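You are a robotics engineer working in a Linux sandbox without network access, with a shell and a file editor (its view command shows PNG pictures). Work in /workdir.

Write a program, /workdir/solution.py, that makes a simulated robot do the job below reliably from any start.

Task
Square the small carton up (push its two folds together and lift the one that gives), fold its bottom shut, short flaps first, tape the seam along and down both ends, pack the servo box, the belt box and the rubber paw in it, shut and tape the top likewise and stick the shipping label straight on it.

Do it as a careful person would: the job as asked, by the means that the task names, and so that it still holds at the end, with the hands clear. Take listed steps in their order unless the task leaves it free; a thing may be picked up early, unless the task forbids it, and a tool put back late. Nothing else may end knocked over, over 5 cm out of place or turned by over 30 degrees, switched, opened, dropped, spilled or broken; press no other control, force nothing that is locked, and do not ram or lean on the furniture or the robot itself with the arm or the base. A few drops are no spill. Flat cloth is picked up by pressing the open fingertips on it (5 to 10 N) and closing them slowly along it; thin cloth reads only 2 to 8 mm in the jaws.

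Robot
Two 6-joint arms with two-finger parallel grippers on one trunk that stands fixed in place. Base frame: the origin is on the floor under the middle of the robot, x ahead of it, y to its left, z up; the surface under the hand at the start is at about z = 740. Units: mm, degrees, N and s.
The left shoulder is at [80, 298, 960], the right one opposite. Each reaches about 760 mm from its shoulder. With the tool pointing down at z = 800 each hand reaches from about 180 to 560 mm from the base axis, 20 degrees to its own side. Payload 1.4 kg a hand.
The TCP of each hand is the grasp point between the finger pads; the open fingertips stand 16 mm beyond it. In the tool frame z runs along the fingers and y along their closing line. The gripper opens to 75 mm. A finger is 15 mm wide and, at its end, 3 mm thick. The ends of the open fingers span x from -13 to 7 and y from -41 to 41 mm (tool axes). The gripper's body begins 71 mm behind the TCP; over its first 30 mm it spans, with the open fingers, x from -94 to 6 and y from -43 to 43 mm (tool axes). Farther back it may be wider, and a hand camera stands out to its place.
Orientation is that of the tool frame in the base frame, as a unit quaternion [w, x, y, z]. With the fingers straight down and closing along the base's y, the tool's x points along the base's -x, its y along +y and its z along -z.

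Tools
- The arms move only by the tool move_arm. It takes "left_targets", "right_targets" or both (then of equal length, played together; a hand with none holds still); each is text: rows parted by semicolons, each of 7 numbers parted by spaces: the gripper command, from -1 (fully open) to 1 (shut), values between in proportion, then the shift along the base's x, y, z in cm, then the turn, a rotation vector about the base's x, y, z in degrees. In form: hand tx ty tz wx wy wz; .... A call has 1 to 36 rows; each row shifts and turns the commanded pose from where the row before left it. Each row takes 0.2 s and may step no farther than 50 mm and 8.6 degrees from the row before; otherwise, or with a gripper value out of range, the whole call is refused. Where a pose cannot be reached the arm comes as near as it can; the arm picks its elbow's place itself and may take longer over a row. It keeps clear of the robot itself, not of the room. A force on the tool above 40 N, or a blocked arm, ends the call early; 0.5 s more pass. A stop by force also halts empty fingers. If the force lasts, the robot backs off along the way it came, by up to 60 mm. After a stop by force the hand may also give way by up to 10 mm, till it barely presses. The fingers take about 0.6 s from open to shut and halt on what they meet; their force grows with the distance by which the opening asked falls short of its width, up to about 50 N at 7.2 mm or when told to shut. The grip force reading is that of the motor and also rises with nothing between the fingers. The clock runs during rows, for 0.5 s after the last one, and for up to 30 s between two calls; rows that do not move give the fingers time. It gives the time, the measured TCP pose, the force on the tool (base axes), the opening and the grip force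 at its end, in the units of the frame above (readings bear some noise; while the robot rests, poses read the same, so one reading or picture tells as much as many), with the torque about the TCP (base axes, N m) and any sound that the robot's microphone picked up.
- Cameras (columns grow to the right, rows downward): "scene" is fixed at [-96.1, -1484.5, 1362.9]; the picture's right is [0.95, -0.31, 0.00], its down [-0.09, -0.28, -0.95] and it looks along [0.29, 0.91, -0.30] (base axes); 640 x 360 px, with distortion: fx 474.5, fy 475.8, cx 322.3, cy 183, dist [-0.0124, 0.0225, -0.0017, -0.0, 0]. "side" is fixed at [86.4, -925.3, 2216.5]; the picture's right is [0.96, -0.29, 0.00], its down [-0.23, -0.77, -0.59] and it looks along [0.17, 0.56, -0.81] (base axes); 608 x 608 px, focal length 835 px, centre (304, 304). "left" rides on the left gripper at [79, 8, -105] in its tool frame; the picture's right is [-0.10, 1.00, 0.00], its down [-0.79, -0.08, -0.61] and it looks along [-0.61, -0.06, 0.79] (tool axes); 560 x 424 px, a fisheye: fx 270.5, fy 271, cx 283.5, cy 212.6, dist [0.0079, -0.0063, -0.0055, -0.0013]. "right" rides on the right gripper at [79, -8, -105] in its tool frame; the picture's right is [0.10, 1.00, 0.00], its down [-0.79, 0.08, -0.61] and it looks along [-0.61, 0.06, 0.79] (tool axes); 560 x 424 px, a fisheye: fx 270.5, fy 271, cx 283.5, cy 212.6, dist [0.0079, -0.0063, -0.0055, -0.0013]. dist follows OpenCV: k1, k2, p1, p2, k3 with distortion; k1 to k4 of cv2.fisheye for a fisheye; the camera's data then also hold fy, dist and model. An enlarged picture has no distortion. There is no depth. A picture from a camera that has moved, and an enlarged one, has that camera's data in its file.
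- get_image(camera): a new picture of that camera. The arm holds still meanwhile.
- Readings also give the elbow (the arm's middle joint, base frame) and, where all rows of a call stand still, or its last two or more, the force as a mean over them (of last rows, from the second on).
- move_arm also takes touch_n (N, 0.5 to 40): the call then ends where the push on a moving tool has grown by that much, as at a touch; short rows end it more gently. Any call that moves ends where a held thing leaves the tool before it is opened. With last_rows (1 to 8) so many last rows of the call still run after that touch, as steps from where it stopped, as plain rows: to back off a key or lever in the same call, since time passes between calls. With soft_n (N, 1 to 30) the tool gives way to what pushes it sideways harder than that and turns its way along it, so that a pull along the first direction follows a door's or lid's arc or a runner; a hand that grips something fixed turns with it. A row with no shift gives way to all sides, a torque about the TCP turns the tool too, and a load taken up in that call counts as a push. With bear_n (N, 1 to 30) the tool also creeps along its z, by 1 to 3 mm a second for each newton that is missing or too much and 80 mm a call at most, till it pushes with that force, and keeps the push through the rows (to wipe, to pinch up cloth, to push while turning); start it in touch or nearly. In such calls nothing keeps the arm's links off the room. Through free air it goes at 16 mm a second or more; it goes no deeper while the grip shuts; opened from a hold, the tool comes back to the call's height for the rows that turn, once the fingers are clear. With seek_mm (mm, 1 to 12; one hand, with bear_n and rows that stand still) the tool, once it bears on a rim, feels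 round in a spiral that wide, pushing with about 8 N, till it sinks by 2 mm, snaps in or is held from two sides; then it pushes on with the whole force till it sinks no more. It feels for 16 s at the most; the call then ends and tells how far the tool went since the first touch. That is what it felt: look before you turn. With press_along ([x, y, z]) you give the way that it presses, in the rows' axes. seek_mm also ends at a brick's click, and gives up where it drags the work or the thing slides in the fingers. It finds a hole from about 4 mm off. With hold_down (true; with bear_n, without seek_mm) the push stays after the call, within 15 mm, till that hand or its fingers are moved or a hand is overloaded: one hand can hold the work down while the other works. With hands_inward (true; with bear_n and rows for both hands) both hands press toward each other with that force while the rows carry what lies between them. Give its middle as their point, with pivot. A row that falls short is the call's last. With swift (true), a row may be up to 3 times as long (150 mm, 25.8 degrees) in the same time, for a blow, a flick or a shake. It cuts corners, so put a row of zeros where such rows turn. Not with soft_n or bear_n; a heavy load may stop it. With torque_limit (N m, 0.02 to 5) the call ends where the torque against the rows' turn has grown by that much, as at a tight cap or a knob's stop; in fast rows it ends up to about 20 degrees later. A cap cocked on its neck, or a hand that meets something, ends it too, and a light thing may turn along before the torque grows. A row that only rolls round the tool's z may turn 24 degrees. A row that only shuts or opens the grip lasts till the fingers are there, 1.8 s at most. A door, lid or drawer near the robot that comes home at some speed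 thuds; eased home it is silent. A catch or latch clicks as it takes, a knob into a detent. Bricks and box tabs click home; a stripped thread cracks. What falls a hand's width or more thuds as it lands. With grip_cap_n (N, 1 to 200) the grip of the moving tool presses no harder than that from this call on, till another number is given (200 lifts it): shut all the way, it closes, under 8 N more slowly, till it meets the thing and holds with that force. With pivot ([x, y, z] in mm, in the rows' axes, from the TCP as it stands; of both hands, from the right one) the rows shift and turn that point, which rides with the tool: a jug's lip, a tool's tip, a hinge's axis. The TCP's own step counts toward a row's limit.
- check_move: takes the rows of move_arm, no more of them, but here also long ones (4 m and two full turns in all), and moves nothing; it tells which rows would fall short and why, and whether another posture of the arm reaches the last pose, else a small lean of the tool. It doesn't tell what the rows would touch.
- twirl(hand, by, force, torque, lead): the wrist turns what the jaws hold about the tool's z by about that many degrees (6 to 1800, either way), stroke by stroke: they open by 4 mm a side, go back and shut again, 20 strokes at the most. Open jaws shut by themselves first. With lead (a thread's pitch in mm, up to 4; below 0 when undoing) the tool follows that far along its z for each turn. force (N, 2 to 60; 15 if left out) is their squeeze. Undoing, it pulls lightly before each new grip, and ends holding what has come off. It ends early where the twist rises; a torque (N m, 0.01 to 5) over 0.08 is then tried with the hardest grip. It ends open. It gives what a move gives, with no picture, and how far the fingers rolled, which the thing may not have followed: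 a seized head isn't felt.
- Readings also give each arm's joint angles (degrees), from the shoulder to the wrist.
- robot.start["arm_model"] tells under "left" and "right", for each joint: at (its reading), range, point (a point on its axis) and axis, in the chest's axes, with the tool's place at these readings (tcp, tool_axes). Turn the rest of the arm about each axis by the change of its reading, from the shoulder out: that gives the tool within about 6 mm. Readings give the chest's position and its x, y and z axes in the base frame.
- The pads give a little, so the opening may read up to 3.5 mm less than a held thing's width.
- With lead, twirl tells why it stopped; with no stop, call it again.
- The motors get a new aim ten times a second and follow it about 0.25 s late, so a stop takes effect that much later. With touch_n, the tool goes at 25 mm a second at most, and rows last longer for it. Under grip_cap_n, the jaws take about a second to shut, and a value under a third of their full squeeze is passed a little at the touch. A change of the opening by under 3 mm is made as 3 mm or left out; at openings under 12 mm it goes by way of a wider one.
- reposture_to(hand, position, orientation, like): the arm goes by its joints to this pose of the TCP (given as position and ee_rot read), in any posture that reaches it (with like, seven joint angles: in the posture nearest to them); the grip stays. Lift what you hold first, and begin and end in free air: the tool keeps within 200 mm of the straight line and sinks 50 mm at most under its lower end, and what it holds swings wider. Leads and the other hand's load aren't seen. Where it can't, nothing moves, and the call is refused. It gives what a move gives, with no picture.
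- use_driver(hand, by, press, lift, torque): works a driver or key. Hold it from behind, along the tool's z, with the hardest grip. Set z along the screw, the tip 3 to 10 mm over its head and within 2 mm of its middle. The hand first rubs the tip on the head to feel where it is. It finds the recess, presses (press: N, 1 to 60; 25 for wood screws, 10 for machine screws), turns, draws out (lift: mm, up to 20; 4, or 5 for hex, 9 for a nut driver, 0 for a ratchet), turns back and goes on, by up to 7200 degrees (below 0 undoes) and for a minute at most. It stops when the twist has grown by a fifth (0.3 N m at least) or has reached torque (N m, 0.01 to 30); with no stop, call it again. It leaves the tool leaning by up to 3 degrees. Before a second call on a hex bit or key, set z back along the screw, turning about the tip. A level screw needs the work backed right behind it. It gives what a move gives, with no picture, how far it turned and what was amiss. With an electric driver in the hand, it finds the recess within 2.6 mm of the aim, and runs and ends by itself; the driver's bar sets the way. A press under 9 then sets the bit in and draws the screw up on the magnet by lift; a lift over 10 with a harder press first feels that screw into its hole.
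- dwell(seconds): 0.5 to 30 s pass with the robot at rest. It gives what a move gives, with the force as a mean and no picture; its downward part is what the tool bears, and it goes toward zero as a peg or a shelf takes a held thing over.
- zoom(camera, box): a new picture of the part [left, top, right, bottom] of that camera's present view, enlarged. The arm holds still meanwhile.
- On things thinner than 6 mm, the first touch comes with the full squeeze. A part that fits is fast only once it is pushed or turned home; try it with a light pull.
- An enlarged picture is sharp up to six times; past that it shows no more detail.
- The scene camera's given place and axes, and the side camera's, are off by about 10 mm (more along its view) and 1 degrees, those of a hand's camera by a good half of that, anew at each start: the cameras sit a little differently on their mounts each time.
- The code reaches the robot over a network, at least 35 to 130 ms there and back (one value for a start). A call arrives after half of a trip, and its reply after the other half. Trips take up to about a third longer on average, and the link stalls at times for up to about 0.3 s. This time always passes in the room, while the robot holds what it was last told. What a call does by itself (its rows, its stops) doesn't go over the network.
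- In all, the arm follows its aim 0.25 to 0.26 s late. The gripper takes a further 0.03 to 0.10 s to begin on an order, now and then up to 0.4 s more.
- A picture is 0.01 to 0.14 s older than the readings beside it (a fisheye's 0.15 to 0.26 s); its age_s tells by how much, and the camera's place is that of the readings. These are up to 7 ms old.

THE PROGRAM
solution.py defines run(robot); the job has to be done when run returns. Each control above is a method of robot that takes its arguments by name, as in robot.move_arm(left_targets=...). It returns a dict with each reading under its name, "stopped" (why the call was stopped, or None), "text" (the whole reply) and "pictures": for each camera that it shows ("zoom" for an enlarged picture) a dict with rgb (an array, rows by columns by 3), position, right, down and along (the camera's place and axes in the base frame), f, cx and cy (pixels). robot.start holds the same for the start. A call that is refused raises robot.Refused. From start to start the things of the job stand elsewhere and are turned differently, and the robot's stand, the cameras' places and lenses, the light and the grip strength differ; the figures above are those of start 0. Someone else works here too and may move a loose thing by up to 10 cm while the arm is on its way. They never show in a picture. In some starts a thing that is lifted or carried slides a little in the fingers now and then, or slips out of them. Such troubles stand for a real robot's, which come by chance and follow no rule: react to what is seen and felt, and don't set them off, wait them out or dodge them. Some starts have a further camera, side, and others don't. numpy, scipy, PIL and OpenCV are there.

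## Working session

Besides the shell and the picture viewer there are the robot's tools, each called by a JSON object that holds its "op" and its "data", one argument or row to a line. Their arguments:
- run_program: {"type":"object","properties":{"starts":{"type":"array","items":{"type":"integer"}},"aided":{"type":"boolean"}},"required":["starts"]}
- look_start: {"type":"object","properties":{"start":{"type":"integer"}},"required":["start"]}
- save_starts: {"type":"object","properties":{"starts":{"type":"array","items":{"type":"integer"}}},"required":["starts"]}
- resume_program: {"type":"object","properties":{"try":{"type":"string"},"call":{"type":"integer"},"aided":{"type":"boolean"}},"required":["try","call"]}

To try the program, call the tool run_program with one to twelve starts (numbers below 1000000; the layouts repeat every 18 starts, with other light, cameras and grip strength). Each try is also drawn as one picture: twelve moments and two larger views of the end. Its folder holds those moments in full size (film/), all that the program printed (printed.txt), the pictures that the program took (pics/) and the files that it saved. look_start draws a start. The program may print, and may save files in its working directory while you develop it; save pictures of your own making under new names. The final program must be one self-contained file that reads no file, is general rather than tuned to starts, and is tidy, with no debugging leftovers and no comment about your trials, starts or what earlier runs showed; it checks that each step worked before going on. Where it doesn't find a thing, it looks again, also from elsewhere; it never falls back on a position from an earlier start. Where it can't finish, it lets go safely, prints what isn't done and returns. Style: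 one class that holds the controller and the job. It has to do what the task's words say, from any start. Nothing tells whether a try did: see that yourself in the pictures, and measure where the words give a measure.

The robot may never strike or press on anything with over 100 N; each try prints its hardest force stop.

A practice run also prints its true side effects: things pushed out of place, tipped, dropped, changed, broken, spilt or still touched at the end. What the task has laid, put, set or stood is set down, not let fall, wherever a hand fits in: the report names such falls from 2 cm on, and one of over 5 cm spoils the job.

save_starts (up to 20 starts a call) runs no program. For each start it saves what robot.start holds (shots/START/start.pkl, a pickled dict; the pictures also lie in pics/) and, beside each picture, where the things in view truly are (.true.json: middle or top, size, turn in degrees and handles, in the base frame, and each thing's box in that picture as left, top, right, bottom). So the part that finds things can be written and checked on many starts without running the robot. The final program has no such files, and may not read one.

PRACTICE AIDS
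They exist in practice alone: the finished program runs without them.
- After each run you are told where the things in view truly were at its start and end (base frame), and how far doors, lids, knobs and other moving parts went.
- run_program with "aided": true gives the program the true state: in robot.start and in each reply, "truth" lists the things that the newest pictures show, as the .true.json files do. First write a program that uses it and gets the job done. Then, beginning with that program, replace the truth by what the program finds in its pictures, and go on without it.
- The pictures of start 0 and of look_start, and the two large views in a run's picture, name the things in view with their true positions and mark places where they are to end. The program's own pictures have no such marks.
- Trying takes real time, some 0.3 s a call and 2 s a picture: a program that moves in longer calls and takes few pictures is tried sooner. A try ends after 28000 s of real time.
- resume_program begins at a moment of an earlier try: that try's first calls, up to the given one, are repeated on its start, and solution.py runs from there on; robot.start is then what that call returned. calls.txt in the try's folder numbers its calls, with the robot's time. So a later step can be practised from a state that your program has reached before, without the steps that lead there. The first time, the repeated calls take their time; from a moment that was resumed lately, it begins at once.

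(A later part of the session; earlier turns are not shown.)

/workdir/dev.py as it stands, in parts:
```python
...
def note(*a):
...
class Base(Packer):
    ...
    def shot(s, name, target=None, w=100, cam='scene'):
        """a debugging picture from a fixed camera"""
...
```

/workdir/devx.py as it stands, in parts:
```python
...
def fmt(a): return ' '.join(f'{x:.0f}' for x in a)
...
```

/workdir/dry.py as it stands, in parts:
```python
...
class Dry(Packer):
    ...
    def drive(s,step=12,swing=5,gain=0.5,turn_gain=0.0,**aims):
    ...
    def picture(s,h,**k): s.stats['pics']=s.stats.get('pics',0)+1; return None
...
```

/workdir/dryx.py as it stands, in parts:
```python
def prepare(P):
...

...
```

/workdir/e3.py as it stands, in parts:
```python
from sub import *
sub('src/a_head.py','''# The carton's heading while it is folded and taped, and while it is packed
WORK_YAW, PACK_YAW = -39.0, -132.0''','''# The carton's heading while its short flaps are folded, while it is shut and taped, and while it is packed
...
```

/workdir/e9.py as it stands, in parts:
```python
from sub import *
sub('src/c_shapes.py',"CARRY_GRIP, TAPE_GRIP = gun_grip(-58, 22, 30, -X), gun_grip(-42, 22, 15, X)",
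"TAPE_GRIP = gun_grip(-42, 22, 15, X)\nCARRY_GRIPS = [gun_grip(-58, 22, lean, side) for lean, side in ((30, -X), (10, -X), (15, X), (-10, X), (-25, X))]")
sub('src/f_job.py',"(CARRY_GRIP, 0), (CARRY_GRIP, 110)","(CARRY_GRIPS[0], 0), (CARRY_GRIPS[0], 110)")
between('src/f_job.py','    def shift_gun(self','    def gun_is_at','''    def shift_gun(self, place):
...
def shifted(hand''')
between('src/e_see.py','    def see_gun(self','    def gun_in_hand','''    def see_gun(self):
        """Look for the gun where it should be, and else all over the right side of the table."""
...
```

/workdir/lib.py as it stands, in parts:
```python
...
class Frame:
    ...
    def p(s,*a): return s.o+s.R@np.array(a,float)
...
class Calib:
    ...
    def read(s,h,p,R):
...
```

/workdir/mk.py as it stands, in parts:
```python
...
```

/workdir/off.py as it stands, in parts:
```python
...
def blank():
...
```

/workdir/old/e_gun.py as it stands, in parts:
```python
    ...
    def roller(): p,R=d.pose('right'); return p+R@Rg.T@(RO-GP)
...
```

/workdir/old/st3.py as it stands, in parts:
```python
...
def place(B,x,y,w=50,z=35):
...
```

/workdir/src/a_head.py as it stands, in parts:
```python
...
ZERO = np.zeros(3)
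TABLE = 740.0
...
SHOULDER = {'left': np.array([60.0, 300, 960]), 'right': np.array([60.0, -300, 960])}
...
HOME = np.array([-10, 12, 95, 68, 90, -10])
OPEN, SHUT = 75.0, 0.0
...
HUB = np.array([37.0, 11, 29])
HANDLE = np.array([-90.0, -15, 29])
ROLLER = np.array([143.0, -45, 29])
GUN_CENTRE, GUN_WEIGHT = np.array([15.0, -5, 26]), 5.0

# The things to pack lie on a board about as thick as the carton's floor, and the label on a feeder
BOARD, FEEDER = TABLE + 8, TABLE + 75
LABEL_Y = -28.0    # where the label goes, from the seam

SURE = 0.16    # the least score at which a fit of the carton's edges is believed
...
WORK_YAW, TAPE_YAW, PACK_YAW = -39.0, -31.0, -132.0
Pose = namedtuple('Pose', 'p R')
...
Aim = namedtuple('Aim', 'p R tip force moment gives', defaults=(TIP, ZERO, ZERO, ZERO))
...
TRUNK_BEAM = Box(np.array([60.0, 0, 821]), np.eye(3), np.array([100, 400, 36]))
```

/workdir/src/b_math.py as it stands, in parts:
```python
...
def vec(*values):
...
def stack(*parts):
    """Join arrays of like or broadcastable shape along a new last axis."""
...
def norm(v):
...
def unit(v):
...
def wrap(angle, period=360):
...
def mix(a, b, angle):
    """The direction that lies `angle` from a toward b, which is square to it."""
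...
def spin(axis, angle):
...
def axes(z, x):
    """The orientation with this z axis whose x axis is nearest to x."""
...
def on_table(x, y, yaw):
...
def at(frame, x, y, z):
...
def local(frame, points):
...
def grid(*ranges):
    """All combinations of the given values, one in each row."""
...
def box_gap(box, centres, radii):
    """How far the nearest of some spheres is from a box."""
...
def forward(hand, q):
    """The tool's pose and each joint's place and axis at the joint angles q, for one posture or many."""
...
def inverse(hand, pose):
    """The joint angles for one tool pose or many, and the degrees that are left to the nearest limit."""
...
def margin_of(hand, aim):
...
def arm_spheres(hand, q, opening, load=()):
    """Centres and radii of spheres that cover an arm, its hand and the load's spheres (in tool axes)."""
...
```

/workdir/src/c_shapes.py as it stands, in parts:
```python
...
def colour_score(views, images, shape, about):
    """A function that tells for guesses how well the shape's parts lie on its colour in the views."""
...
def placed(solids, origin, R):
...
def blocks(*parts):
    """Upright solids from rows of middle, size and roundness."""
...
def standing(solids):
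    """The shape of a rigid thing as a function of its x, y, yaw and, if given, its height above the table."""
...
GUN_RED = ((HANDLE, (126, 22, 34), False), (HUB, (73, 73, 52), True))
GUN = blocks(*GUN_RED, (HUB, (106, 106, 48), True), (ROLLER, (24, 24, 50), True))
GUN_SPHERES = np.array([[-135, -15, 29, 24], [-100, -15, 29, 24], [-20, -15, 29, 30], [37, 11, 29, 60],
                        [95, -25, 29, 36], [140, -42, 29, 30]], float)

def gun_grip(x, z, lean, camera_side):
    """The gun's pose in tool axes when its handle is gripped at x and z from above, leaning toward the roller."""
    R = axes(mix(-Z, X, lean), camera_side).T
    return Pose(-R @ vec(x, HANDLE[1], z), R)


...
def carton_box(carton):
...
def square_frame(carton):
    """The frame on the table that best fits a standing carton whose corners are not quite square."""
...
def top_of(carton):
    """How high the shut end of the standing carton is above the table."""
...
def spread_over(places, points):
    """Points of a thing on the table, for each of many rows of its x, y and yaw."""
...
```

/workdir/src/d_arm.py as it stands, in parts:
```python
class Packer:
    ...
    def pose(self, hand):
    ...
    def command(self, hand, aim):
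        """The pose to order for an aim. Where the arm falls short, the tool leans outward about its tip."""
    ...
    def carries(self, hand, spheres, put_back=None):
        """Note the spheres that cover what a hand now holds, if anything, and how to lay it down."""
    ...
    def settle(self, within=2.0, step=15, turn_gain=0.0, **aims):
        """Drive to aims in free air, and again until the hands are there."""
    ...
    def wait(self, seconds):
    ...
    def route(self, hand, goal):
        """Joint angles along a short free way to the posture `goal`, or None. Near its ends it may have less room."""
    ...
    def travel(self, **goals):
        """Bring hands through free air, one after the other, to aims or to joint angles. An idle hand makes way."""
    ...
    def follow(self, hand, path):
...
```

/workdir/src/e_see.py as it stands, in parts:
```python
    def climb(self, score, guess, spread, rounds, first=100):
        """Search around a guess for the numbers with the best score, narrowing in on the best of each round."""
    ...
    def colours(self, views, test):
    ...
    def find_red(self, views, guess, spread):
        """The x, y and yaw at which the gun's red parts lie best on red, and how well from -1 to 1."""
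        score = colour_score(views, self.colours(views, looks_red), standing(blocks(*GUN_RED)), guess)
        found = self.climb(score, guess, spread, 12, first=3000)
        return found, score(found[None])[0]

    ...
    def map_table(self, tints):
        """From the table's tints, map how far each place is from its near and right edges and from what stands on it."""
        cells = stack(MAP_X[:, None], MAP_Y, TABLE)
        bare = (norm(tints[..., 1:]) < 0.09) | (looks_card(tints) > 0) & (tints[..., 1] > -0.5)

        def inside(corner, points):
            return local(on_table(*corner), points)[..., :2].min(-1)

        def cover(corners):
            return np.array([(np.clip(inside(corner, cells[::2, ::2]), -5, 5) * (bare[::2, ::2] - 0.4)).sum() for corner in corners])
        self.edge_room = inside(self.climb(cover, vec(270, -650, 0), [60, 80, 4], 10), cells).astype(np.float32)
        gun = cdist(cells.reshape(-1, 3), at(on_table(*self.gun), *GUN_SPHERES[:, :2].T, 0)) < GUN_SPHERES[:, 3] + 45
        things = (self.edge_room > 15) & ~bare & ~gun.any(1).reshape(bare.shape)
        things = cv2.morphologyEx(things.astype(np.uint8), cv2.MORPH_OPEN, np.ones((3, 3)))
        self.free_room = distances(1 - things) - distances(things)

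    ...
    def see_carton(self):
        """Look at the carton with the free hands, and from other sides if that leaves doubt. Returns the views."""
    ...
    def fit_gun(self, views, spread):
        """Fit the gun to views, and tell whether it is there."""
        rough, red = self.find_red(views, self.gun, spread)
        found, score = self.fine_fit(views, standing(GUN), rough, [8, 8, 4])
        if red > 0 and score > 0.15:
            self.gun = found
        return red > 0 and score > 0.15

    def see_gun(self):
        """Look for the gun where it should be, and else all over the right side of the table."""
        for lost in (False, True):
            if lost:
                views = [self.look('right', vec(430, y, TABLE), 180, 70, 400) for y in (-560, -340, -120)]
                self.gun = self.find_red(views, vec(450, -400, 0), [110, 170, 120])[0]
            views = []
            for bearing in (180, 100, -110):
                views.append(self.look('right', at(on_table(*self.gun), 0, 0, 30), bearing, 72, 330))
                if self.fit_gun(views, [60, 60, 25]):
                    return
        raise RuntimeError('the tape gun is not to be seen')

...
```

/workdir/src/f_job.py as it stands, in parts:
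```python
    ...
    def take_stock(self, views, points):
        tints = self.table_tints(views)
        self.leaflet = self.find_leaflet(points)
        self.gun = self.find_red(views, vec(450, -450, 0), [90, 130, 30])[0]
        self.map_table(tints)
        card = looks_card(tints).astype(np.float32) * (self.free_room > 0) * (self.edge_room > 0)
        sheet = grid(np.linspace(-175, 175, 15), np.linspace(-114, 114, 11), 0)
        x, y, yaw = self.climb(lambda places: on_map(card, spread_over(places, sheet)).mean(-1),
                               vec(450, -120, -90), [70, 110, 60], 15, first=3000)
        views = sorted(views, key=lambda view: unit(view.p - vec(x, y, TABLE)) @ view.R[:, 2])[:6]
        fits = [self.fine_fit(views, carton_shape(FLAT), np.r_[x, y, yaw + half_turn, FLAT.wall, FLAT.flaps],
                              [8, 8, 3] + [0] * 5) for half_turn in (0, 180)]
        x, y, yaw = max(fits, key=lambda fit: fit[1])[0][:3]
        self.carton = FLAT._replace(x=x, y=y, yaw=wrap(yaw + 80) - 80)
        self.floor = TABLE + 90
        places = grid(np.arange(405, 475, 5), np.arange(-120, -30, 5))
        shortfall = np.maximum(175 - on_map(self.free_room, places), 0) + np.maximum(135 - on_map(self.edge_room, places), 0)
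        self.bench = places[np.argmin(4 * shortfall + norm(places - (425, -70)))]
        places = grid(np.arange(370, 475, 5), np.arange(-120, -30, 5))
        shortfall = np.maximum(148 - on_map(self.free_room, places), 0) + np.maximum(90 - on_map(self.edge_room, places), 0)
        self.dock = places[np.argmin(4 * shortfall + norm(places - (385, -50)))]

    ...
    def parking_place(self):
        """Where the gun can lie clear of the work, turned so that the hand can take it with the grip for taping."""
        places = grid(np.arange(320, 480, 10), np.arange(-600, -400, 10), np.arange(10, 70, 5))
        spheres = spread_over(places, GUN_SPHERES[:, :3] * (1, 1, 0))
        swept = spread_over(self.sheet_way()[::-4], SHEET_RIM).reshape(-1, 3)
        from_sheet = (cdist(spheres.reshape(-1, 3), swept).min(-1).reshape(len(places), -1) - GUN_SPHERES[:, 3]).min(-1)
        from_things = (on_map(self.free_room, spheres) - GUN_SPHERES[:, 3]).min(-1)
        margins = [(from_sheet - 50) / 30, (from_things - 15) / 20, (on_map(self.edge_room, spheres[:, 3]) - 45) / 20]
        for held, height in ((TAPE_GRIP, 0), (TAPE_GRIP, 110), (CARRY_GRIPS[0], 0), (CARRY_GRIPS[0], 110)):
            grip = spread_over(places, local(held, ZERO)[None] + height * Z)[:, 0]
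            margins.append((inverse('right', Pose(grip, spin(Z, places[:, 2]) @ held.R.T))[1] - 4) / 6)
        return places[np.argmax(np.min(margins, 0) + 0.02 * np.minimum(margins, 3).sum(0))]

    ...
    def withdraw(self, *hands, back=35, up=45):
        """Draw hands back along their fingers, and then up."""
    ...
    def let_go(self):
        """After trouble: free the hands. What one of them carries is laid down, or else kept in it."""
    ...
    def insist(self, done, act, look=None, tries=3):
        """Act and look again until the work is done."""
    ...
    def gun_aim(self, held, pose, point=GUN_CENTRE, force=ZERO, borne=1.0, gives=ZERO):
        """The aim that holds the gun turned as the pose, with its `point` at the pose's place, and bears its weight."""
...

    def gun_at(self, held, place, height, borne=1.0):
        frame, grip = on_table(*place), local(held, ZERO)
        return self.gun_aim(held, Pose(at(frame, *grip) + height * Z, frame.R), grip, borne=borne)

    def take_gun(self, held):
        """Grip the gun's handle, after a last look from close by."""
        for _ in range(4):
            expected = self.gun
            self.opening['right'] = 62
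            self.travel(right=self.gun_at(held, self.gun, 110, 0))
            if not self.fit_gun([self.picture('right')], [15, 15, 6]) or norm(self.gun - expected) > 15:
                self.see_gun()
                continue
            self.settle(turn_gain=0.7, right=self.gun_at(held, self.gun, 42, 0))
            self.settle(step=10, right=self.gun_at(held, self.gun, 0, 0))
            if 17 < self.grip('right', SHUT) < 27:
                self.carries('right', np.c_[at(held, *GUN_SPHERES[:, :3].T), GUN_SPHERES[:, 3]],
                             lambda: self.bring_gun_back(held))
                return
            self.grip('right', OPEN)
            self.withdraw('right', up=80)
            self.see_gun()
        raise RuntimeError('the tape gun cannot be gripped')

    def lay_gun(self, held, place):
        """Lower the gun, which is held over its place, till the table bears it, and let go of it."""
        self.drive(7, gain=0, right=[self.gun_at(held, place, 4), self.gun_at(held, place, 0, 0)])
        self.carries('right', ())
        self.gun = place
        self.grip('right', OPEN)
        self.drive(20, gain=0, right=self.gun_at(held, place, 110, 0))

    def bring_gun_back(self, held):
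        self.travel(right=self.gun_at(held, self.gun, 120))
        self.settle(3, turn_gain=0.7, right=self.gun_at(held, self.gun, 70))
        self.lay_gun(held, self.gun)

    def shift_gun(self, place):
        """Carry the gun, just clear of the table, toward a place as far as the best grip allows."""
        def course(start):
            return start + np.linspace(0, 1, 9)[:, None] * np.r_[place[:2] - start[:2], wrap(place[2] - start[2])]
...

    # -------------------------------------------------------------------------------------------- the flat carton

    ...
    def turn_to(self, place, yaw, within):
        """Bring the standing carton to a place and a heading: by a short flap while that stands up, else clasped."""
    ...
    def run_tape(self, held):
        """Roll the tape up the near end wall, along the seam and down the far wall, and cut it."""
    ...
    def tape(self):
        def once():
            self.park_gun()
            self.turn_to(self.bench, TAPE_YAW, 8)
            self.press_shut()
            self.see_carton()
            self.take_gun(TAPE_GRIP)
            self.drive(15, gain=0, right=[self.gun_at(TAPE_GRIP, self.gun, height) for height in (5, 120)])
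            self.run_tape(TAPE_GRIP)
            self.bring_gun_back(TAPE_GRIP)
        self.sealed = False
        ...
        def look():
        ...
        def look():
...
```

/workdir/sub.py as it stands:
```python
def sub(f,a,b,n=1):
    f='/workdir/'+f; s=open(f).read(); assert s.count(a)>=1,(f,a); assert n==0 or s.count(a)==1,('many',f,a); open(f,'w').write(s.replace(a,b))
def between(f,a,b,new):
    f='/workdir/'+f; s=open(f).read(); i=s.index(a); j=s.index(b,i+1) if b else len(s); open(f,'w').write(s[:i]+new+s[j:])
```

```bash
cd /workdir && cat > sub_a.py <<'E'
from sub import *
between('src/c_shapes.py','def gun_grip(','\n\nFLAT = ','''def gun_frame(x, y, yaw, roll):
    """The gun's frame where it rests on the table, rolled about its length from the side on which it belongs."""
    R = spin(Z, yaw) @ spin(X, roll)
    return Pose(vec(x, y, TABLE - (GUN_PROFILE @ R[2]).min()) - HUB[2] * R[:, 2] * (X + Y), R)


def resting(solids, roll):
    """The shape of the gun's solids, rolled so far, as a function of its x, y and yaw."""
    frame = gun_frame(0, 0, 0, roll)
    return standing(placed(solids, frame.p - TABLE * Z, frame.R))


def gun_grip(x, lean, camera_side, roll=0):
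    """The gun's pose in tool axes when its handle is gripped at x from above, leaning toward the roller."""
    R = axes(mix(-Z, X, lean), camera_side).T @ spin(X, roll)
    return Pose(-R @ (vec(x, *HANDLE[1:]) - 7 * spin(X, roll)[2]), R)


TAPE_GRIP = gun_grip(-42, 15, X)
CARRY_GRIPS = [(-58, lean, side) for lean, side in ((30, -X), (10, -X), (15, X), (-10, X), (-25, X))]
''')
sub('src/c_shapes.py','GUN_SPHERES = np','GUN_PROFILE = grid(0, (-60, 64), (0, 58))\nGUN_SPHERES = np')
E
python3 sub_a.py && cat > g5.py <<'E'
exec(open('off.py').read())
P=blank()
def aim(held,place,h):
    frame,grip=gun_frame(*place),local(held,ZERO)
    return P.gun_aim(held,Pose(at(frame,*grip)+h*Z,frame.R),grip)
def rate(held,place,h):
    a=aim(held,place,h); q,m=inverse('right',Pose(a.p-a.R@a.tip,a.R)); c,r=arm_spheres('right',q,62)
    return m,(c[10:,2]-r[10:]).min()-TABLE, box_gap(TRUNK_BEAM,c,r)
for r0,r1 in ((-180,-90),(-90,-25),(90,25)):
    res=[]
    for g in CARRY_GRIPS:
        held=gun_grip(*g,r0)
        for x,y,yaw in grid(np.arange(400,520,30),np.arange(-500,-380,30),np.arange(-180,180,15)):
            v=np.array([rate(held,(x,y,yaw,r),h) for r in np.linspace(r0,r1,4) for h in (0,50)]).min(0)
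            res.append((min(v[0],v[1]/2,v[2]/3),g[1],g[2][0],x,y,yaw,*v.round()))
    res.sort(reverse=True); print(r0,r1); seen=set()
    for r in res:
        if r[0]>5 and (r[1],r[2],r[5]) not in seen: seen.add((r[1],r[2],r[5])); print(fmt(r))
        if len(seen)>13: break
print('tape grip: yaw ranges')
for x in (380,420,460):
    for y in (-560,-500,-440,-400):
        ok=[yaw for yaw in range(-30,100,5) if min(rate(TAPE_GRIP,(x,y,yaw,0),h)[0] for h in (18,120))>4]
        print(x,y,ok[:1],ok[-1:],end=' | ')
    print()
E
python3 g5.py
```

```text
-180 -90
14 -25 1 490 -500 165 14 27 65
12 -10 1 460 -500 -180 12 27 65
12 -10 1 490 -410 -165 12 27 65
12 -25 1 490 -410 -180 12 27 65
-90 -25
22 10 -1 490 -410 -30 23 44 65
22 10 -1 490 -410 -45 30 44 65
22 10 -1 490 -410 -60 31 44 65
22 10 -1 490 -470 -75 25 44 65
22 -10 1 490 -410 -120 23 44 65
22 -10 1 490 -410 -135 22 44 65
22 -10 1 460 -410 -150 28 44 65
22 -10 1 460 -410 -165 28 44 65
22 -10 1 460 -410 -180 23 44 65
22 -10 1 430 -440 165 23 44 65
21 -25 1 460 -500 150 21 42 65
21 -25 1 400 -410 165 22 42 65
21 -25 1 490 -500 -135 21 42 65
21 -25 1 460 -500 -150 24 42 65
90 25
15 10 -1 400 -440 -30 17 29 65
15 10 -1 400 -410 -15 24 29 65
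15 -10 1 400 -410 165 19 29 65
15 -10 1 400 -500 150 19 29 65
15 10 -1 490 -470 75 15 29 65
15 -10 1 490 -500 45 16 29 65
15 10 -1 460 -500 60 16 29 65
15 -10 1 490 -440 60 15 29 65
15 -10 1 490 -410 75 16 29 65
15 10 -1 490 -500 45 20 29 65
15 10 -1 400 -410 0 23 29 61
15 -10 1 400 -500 135 23 29 65
15 -10 1 490 -410 90 24 29 65
15 10 -1 460 -500 30 20 29 65
tape grip: yaw ranges
380 -560 [15] [65] | 380 -500 [20] [90] | 380 -440 [25] [95] | 380 -400 [30] [95] | 
420 -560 [15] [60] | 420 -500 [25] [75] | 420 -440 [30] [95] | 420 -400 [35] [95] | 
460 -560 [20] [50] | 460 -500 [25] [65] | 460 -440 [35] [85] | 460 -400 [40] [90] | 
```

```bash
cd /workdir && cat > g6.py <<'E'
exec(open('g5.py').read().split('for r0')[0])
res=[]
for x,y,yaw in grid(np.arange(420,500,20),np.arange(-500,-400,30),np.arange(155,200,10)):
    out=[]
    for r0,r1 in ((-180,-100),(-90,-25),(90,25)):
        best=[]
        for g in CARRY_GRIPS[3:]:
            held=gun_grip(*g,r0)
            v=np.array([rate(held,(x,y,yaw,r),h) for r in np.linspace(r0,r1,4) for h in (0,70)]).min(0)
            best.append((min(v[0],v[1]/2,v[2]/3),g[1],*v.round()))
        out.append(max(best))
    res.append((min(o[0] for o in out),x,y,yaw,out))
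res.sort(key=lambda r:-r[0])
for r in res[:12]: print(fmt(r[:4]),[fmt(o[1:]) for o in r[4]])
# graspable map
for roll in (0,):
  for y in (-560,-440,-320):
    for x in (380,440,500,560,620):
        print(x,y,''.join('#' if max(min(rate(gun_grip(*g,roll),(x,y,yaw,roll),h)[0] for h in (0,70)) for g in CARRY_GRIPS)>3 else '.' for yaw in range(-180,180,10)))
E
python3 g6.py
```

```text
14 420 -440 175 ['-25 18 44 65', '-10 23 44 65', '-25 21 28 65']
14 440 -440 175 ['-25 18 44 65', '-10 23 44 65', '-25 21 28 65']
14 460 -440 175 ['-25 19 44 65', '-25 28 42 65', '-25 21 28 65']
14 420 -500 165 ['-25 18 44 65', '-10 23 44 65', '-25 21 28 65']
14 420 -410 175 ['-25 15 44 65', '-10 23 44 65', '-25 21 28 65']
14 440 -500 165 ['-25 18 44 65', '-25 27 42 65', '-25 21 28 65']
14 440 -410 175 ['-25 15 44 65', '-10 23 44 65', '-25 21 28 65']
14 420 -470 165 ['-25 14 44 65', '-10 23 44 65', '-25 21 28 65']
14 460 -500 165 ['-25 17 44 65', '-25 27 42 65', '-25 16 28 65']
14 460 -410 175 ['-25 15 44 65', '-10 22 44 65', '-25 21 28 65']
14 440 -470 165 ['-25 14 44 65', '-10 21 44 65', '-25 21 28 65']
14 480 -410 175 ['-25 15 44 65', '-25 26 42 65', '-25 21 28 65']
380 -560 ####################################
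440 -560 ####################################
500 -560 #######################.......######
560 -560 .........#############..............
620 -560 ...........########.................
380 -440 ####################################
440 -440 ####################################
500 -440 ####################################
560 -440 ########################...........#
620 -440 ..........#############.............
380 -320 ####################################
440 -320 ####################################
500 -320 ####################################
560 -320 ###########################.########
620 -320 ...........#############............
```

```bash
cd /workdir && cat > sub_b.py <<'E'
from sub import *
sub('src/a_head.py','''GUN_CENTRE, GUN_WEIGHT = np.array([15.0, -5, 26]), 5.0
''','''GUN_CENTRE, GUN_WEIGHT = np.array([15.0, -5, 26]), 5.0
# The gun's places are x, y, yaw and roll. It is lifted and lowered well inside the table's edges, and if it has
# fallen on a wrong side, it is rolled on where the arm is free for that, until it would tip to the next side.
HOIST, RIGHTING = np.array([430.0, -430, 55, 0]), np.array([450.0, -440, 175])
ROLL_ON = {0: 0, -90: -25, 90: 25, -180: -100}
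''')
between('src/f_job.py','    def gun_at(','    # -------------------------------------------------------------------------------------------- the flat carton','''    def gun_at(self, held, place, height, borne=1.0):
        frame, grip = gun_frame(*place), local(held, ZERO)
        return self.gun_aim(held, Pose(at(frame, *grip) + height * Z, frame.R), grip, borne=borne)

    def take_gun(self, held, way_back):
        """Grip the gun's handle, after a last look from close by."""
        expected = self.gun
        self.opening['right'] = 62
        self.travel(right=self.gun_at(held, self.gun, 110, 0))
        if not self.fit_gun([self.picture('right')], [15, 15, 6]) or norm(self.gun - expected) > 20:
            raise RuntimeError('the tape gun is no longer where it was')
        self.settle(turn_gain=0.7, right=self.gun_at(held, self.gun, 42, 0))
        self.settle(step=10, right=self.gun_at(held, self.gun, 0, 0))
        if abs(self.grip('right', SHUT) - (34 if self.gun[3] % 180 else 22)) > 5:
            raise RuntimeError('the tape gun is not in the jaws')
        self.carries('right', np.c_[at(held, *GUN_SPHERES[:, :3].T), GUN_SPHERES[:, 3]],
                     lambda: self.bring_gun_back(held, way_back))

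    def lay_gun(self, held, place):
        """Lower the gun, which is held over its place, till the table bears it, and let go of it."""
        self.drive(7, gain=0, right=[self.gun_at(held, place, 4), self.gun_at(held, place, 0, 0)])
        self.carries('right', ())
        self.gun = np.r_[place[:3], 90 * round(place[3] / 90)]
        self.grip('right', 66)
        self.withdraw('right', back=55, up=60)

    def bring_gun_back(self, held, via):
        """Come down with the gun over a place, and carry it low from there to where it lay."""
        self.travel(right=self.gun_at(held, via, 120))
        self.settle(3, turn_gain=0.7, right=self.gun_at(held, via, 70))
        self.drive(gain=0.7, right=[self.gun_at(held, place, 25) for place in (via, self.gun)])
        self.lay_gun(held, self.gun)

    def drag_gun(self):
        """Draw the gun nearer under the fingertips, pressed on its roll."""
        hub = at(gun_frame(*self.gun), *HUB)
        start = hub + (hub[2] - TABLE - 5) * Z
        shift, outward = (HOIST[:3] - start) * (X + Y), unit((start - SHOULDER['right']) * (X + Y))
        R = axes(mix(-Z, outward, 30), -outward)
        self.opening['right'] = 30
        self.travel(right=Aim(start + 80 * Z, R))
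        self.settle(3, right=Aim(start + 20 * Z, R))
        self.drive(7, gain=0, right=[Aim(start + share * shift, R, force=7 * np.sign(share) * unit(shift) - 12 * Z)
                                     for share in (0, 0.05, 0.3, 0.6, 0.9)])
        self.withdraw('right', back=0, up=80)
        self.gun = self.gun + np.r_[0.8 * shift[:2], 0, 0]

    def shift_gun(self, place):
        """Carry the gun, just clear of the table, toward a place as far as the best grip allows."""
        roll = self.gun[3]
        goal = RIGHTING if roll else place

        def course():
            rows = np.linspace(self.gun, np.r_[goal[:2], self.gun[2] + wrap(goal[2] - self.gun[2]), roll], 9)
            return np.vstack([rows, np.linspace(rows[-1], np.r_[rows[-1, :3], ROLL_ON[roll]], 5)[1:]])

        def reach(held):
            margins = [[margin_of('right', self.gun_at(held, row, height)) for height in (0, 70)] for row in course()]
            count = np.cumprod(np.min(margins, 1) > 3).sum()
            return count if count == len(margins) else min(count, 9)
        held = max((gun_grip(*grip, roll) for grip in CARRY_GRIPS), key=reach)
        count = reach(held)
        if count < 2:
            return self.drag_gun()
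        self.take_gun(held, self.gun)
        rows, carton = course()[:count], carton_box(self.carton)
        self.gun_home = self.gun if self.gun_home is None else self.gun_home
        height = 18
        if min(box_gap(carton, at(gun_frame(*row), *GUN_SPHERES[:, :3].T), GUN_SPHERES[:, 3]) for row in rows[1:]) < 0:
            height += 2 * carton.half[2]
            self.travel(left=HOME)
        self.drive(8, gain=0, right=[self.gun_at(held, self.gun, 4), *[self.gun_at(held, row, height) for row in rows]])
        self.lay_gun(held, rows[-1])

    def move_gun(self, place, within):
        def is_there():
            return norm(self.gun[:2] - place[:2]) < within and np.abs(wrap(self.gun - place)[2:]).max() < within / 3
        self.insist(is_there, lambda: self.shift_gun(place), self.see_gun, tries=10)

    def park_gun(self):
        self.park = self.parking_place() if self.park is None else self.park
        self.move_gun(self.park, 18)

    def return_gun(self):
        self.move_gun(self.park if self.gun_home is None else self.gun_home, 24)

''')
sub('src/f_job.py','''            self.take_gun(TAPE_GRIP)
            self.drive(15, gain=0, right=[self.gun_at(TAPE_GRIP, self.gun, height) for height in (5, 120)])
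            self.run_tape(TAPE_GRIP)
            self.bring_gun_back(TAPE_GRIP)''','''            self.take_gun(TAPE_GRIP, HOIST)
            self.drive(15, gain=0, right=[self.gun_at(TAPE_GRIP, *stage) for stage in
                                          ((self.gun, 5), (self.gun, 20), (HOIST, 20), (HOIST, 120))])
            self.run_tape(TAPE_GRIP)
            self.bring_gun_back(TAPE_GRIP, HOIST)''')
sub('src/f_job.py','''        for held, height in ((TAPE_GRIP, 0), (TAPE_GRIP, 110), (CARRY_GRIPS[0], 0), (CARRY_GRIPS[0], 110)):
            grip = spread_over(places, local(held, ZERO)[None] + height * Z)[:, 0]
            margins.append((inverse('right', Pose(grip, spin(Z, places[:, 2]) @ held.R.T))[1] - 4) / 6)
        return places[np.argmax(np.min(margins, 0) + 0.02 * np.minimum(margins, 3).sum(0))]''','''        for held in (TAPE_GRIP, gun_grip(*CARRY_GRIPS[0])):
            for grip in np.moveaxis(spread_over(places, local(held, ZERO) + vec(ZERO, 110 * Z)), 1, 0):
                margins.append((inverse('right', Pose(grip, spin(Z, places[:, 2]) @ held.R.T))[1] - 4) / 6)
        return np.r_[places[np.argmax(np.min(margins, 0) + 0.02 * np.minimum(margins, 3).sum(0))], 0]''')
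sub('src/f_job.py','self.find_red(views, vec(450, -450, 0), [90, 130, 30])[0]','self.find_red(views, vec(450, -450, 0, 0), [90, 130, 30])[0]')
sub('src/e_see.py','''        """The x, y and yaw at which the gun's red parts lie best on red, and how well from -1 to 1."""
        score = colour_score(views, self.colours(views, looks_red), standing(blocks(*GUN_RED)), guess)
        found = self.climb(score, guess, spread, 12, first=3000)
        return found, score(found[None])[0]''','''        """The gun's place, rolled as guessed, at which its red parts lie best on red, and how well from -1 to 1."""
        score = colour_score(views, self.colours(views, looks_red), resting(blocks(*GUN_RED), guess[3]), guess[:3])
        found = self.climb(score, guess[:3], spread, 12, first=3000)
        return np.r_[found, guess[3]], score(found[None])[0]''')
sub('src/e_see.py','at(on_table(*self.gun), *GUN_SPHERES[:, :2].T, 0)','at(gun_frame(*self.gun), *GUN_SPHERES[:, :2].T, 0)')
sub('src/e_see.py','''standing(GUN), rough, [8, 8, 4])
        if red > 0 and score > 0.15:
            self.gun = found''','''resting(GUN, rough[3]), rough[:3], [8, 8, 4])
        if red > 0 and score > 0.15:
            self.gun = np.r_[found, rough[3]]''')
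sub('src/e_see.py','vec(450, -400, 0), [110','vec(450, -400, 0, 0), [110')
sub('src/e_see.py','at(on_table(*self.gun), 0, 0, 30), bearing','at(gun_frame(*self.gun), 0, 0, 30), bearing')
E
python3 sub_b.py; grep -n -A8 "def carton_box" src/c_shapes.py; cat dev.py | head -70 | cut -c1-220; grep -n "gun" dryx.py dry.py | cut -c1-200
```

```text
233:def carton_box(carton):
234-    frame, solids = carton_frame(carton), carton_shape(carton)(carton_numbers(carton))
235-    corners = local(frame, solids.centres[:, None] + grid(*[(-1, 1)] * 3) @ solids.halves.transpose(0, 2, 1)).reshape(-1, 3)
236-    return Box(at(frame, *(corners.min(0) + corners.max(0)) / 2), frame.R, np.ptp(corners, axis=0) / 2)
237-
238-
239-def crease(carton, flap):
240-    """The middle of the crease of a flap, with the x axis pointing into the carton and z out of its open end."""
241-    solids = carton_shape(carton)(carton_numbers(carton))


# ======================= development wrapper (never part of the final program) =======================
import base64, pickle, time, traceback, zlib
np.set_printoptions(precision=1, suppress=True, linewidth=200)
def enc(o):
    if isinstance(o, tuple) and hasattr(o, '_fields'): return {'__nt': type(o).__name__, 'v': [enc(x) for x in o]}
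    if isinstance(o, SimpleNamespace): return {'__ns': enc(vars(o))}
    if isinstance(o, dict): return {k: enc(v) for k, v in o.items()}
    if isinstance(o, (list, tuple)): return type(o)(enc(x) for x in o)
    return o
def dec(o):
    if isinstance(o, dict):
        if '__nt' in o: return globals()[o['__nt']](*[dec(x) for x in o['v']])
        if '__ns' in o: return SimpleNamespace(**dec(o['__ns']))
        return {k: dec(v) for k, v in o.items()}
    if isinstance(o, (list, tuple)): return type(o)(dec(x) for x in o)
    return o
def dump(name, o):
    with open(name, 'ab') as f: pickle.dump(enc(o), f)
class Proxy:
    def __init__(s, robot): s.r = robot; s.start = robot.start; s.Refused = robot.Refused; s.n = 0; s.truth = {}; s.fresh = []; s.up(robot.start); s.tag = ''
    def up(s, r):
        if r.get('truth') is not None:
            s.fresh = r['truth']
            for t in r['truth']: s.truth[t['name'].replace('small carton ', '')] = t
    def __getattr__(s, name):
        def call(**k):
            r = getattr(s.r, name)(**k); s.n += 1; s.up(r); s.last = r
            dump('calls.pk', dict(n=s.n, name=name, tag=s.tag, args=k, reply={a: b for a, b in r.items() if a not in ('pictures', 'truth')}))
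            return r
        return call
def note(*a):
    with open('notes.txt', 'a') as f: print(*a, file=f)
class Base(Packer):
    def __init__(s, robot):
        robot = Proxy(robot)
        if 'right_position' not in robot.start: robot.start = robot.r.dwell(seconds=0.5); extra = 1
        else: extra = 0
        super().__init__(robot); s.index = 0
        if OPT.get('state'):
            st = dec(pickle.loads(zlib.decompress(base64.b64decode(OPT['state'])))); robot.n = st.pop('_n') + extra; robot.truth = st.pop('_truth'); s.__dict__.update(st); s.held = {}; vars(s).pop('put_back', 0)
    def save(s, name):
        st = {k: v for k, v in vars(s).items() if k not in ('robot', 'views', 'points', 'held')}; st['reading'] = {k: v for k, v in s.reading.items() if k not in ('pictures', 'truth')}
        st['_n'] = s.robot.n; st['_truth'] = s.robot.truth; dump(f'state_{name}.pk', st)
    def picture(s, hand, **k):
        v = super().picture(hand, **k)
        dump('views.pk', dict(n=s.robot.n, tag=s.robot.tag, view={k: x for k, x in vars(v).items() if k not in ('rgb', 'tint', 'edges')} | {'clear': cv2.imencode('.png', v.clear)[1]}, truth=s.robot.fresh, carton=s.carton
        return v
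    def shot(s, name, target=None, w=100, cam='scene'):
        """a debugging picture from a fixed camera"""
        if OPT.get('dry'): return
        if 'fixed' not in vars(s): s.fixed = {}
        if cam not in s.fixed: s.fixed[cam] = {k: v for k, v in s.robot.get_image(camera=cam)['pictures'][cam].items() if k != 'rgb'}
        c = s.fixed[cam]; d = (vec(420, -70, 850) if target is None else target) - c['position']; W, H = (640, 360) if cam == 'scene' else (608, 608)
        u = vec(d @ c['right'], d @ c['down']) / (d @ c['along']) * c['f'] + (c['cx'], c['cy']); w = min(W / 2, w * c['f'] / (d @ c['along']) * 3.3); b = np.r_[u - (w, w * H / W), u + (w, w * H / W)]
        b[[0, 2]] += max(0, -b[0]) - max(0, b[2] - W); b[[1, 3]] += max(0, -b[1]) - max(0, b[3] - H)
        cv2.imwrite(f'{s.robot.n:03d}_{name}.jpg', s.robot.zoom(camera=cam, box=[int(x) for x in np.clip(b, 0, [W, H, W, H])])['pictures']['zoom']['rgb'][:, :, ::-1]); note(s.robot.n, name, s.true_line())
    def true_line(s):
        T = s.robot.truth; g = lambda k: round(T[k]['now']) if k in T else '?'; c = T.get('small carton', {})
        return f"wall {g('left wall')} " + ' '.join(e[0] + ' ' + ' '.join(str(g(f'{w} {e} flap')) for w in ('left', 'right', 'front', 'back')) for e in ('bottom', 'top')) + f" {c.get('centre')} {c.get('yaw')} {c.get('til
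    def steps(s):
        def wrapped(i, name, step):
            def go():
                s.robot.tag = name; s.index = i; s.save(str(i)); note(f'== {i} {name} call {s.robot.n} t {s.reading["time"]} cpu {time.process_time():.0f}')
                try: return step()
                except BaseException: note(traceback.format_exc()); raise
            return go
        L = [(n, wrapped(i, n, f)) for i, (n, f) in enumerate(super().steps())]
        s.end = min(len(L), OPT.get('to', 99) + 1)
dry.py:16:        s.expect={'take_gun':22,'carry':2.6,'take_item':41,'take_label':0.4}.get(f,o); s.expect_hand=h; return s.expect
dry.py:42:    def fit_gun(s,*a,**k): return True
dry.py:43:    def gun_in_hand(s,h): return h
dry.py:50:def setup(bench,near=None,leaf=None,gun=(450,-450,0)):
dry.py:53:    R=axes(mix(-X,Z,36),Y); P.leaflet=Box(vec(leaf,bench[1],TABLE)+R@vec(0,np.sign(R[2,1])*130,-50),R,vec(280,230,50)); P.bench=vec(*bench); P.dock=P.bench+(-45,22); P.gun=vec(*gun); P.floor
```

```bash
cd /workdir && sed -i 's/gun=(450,-450,0))/gun=(450,-450,0,0))/' dry.py && cat > x5.py <<'E'
class Dev(Dev):
    def see_gun(s):
        if not s.dropping: return super().see_gun()
        s.robot.tag = 'gun'
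        def fresh(): return [t for t in s.robot.fresh if t['name'] == 'red tape gun']
        V = [s.look('right', at(gun_frame(*s.gun), 0, 0, 30), 180, 72, 330)]; t = fresh()
        if s.lost or not t:
            for y in (-560, -340, -120):
                s.look('right', vec(430, y, TABLE), 180, 70, 400); t = fresh() or t
        if not t:
            s.look('left', vec(330, 50, TABLE), 130, 70, 400); t = fresh()
        if not t: raise SystemError('gun gone')
        t = t[0]; roll = 0 if t['tilt'] < 40 else -180 if t['tilt'] > 140 else -90 if t['centre'][2] > 798 else 90
        s.gun = vec(*t['centre'][:2], t['yaw'], roll)
        if s.lost or roll:
            V = [s.look('right', at(gun_frame(*s.gun), 0, 0, 30), b, 72, 330) for b in (180, 100, -110)]
        if s.lost: note('LANDED', t['centre'], t['yaw'], t['tilt'], t['foot_top_z']); s.shot('landed', target=vec(*t['centre']), w=80)
        s.lost = False
        s.fit_gun(V, [30, 30, 15])
    dropping = lost = False
    def drag_gun(s): note(s.robot.n, 'drag'); super().drag_gun()
    def lay_gun(s, held, place): note(s.robot.n, 'lay', fmt(place)); super().lay_gun(held, place)
    def drop(s, inbound, f):
        note('== drop', inbound, f, s.robot.n)
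        frame, top = square_frame(s.carton), top_of(s.carton)
        def aim(x, z, lean): return s.gun_aim(TAPE_GRIP, Pose(at(frame, x, 0, top + z), frame.R @ spin(-Y, lean) @ stack(-Z, X, -Y)), ROLLER)
        s.travel(left=HOME)
        s.take_gun(TAPE_GRIP, HOIST)
        s.drive(15, gain=0, right=[s.gun_at(TAPE_GRIP, *stage) for stage in ((s.gun, 5), (s.gun, 20), (HOIST, 20), (HOIST, 120))])
        goal = aim(165, 10, -5)
        if inbound:
            s.travel(right=goal); s.drive(gain=0, right=[aim(165, 60, -5), aim(0, 60, 30), aim(-150, 45, 25)]); goal = s.gun_at(TAPE_GRIP, HOIST, 120)
        s.lag['right'] = np.zeros(6)
        path = s.route('right', inverse('right', s.command('right', goal))[0]); k = max(2, int(f * len(path)))
        s.follow('right', path[:k]); note('dropped at', fmt(s.pose('right').p), 'of', len(path), 'max', fmt(forward('right', path)[0].p.max(0)))
        s.carries('right', ()); s.grip('right', OPEN); s.busy['right'] = False; s.wait(1); s.lost = True
    def steps(s):
        L = super().steps()
        def drops():
            s.turn_to(s.bench, TAPE_YAW, 8); s.dropping = True
            rng = np.random.default_rng(int(abs(s.robot.start['right_position'][1] * 100)))
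            for i in range(6):
                try: s.drop(i % 2, rng.uniform(0.15, 1))
                except RuntimeError: s.let_go(); s.lost = True
                s.see_gun(); s.park_gun(); s.see_carton()
        return L[:8] + [('drops', drops)]
E
python3 mk.py x=x5.py shots=0 && python3 dry.py 425 -70 2>&1 | tail -25 | cut -c1-200
```

```text
1 lay the tape gun ready 7 calls 21 s 2 pics 
2 lay the flat carton out 8 calls 27 s 2 pics 
3 square the carton up 18 calls 46 s 3 pics 
4 stand it on its top 22 calls 51 s 4 pics rlean -4
5 turn the carton to shut its bottom 8 calls 21 s 2 pics rlean -4
6 fold the short flaps of the bottom 62 calls 131 s 6 pics rlean -14
7 fold the long flaps of the bottom 33 calls 66 s 4 pics 
8 tape the bottom 59 calls 128 s 6 pics 
9 tip the carton over 33 calls 66 s 4 pics rlean -6
10 stand it on its bottom 8 calls 22 s 2 pics 
11 turn it for packing 8 calls 17 s 2 pics 
12 pack the servo box, the belt box and the rubber paw 52 calls 130 s 15 pics llean -6
13 turn the carton to shut its top 8 calls 18 s 2 pics 
14 fold the short flaps of the top 61 calls 130 s 6 pics rlean -4
15 fold the long flaps of the top 32 calls 63 s 4 pics 
16 tape the top 59 calls 130 s 6 pics 
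17 put the tape gun back 7 calls 24 s 2 pics 
18 stick the label on 46 calls 115 s 7 pics arms 3
[425. -70.] 4:rlean -4 | 5:rlean -4 | 6:rlean -14 | 9:rlean -6 | 12:llean -6 | 14:rlean -4 | 18:arms 3
```

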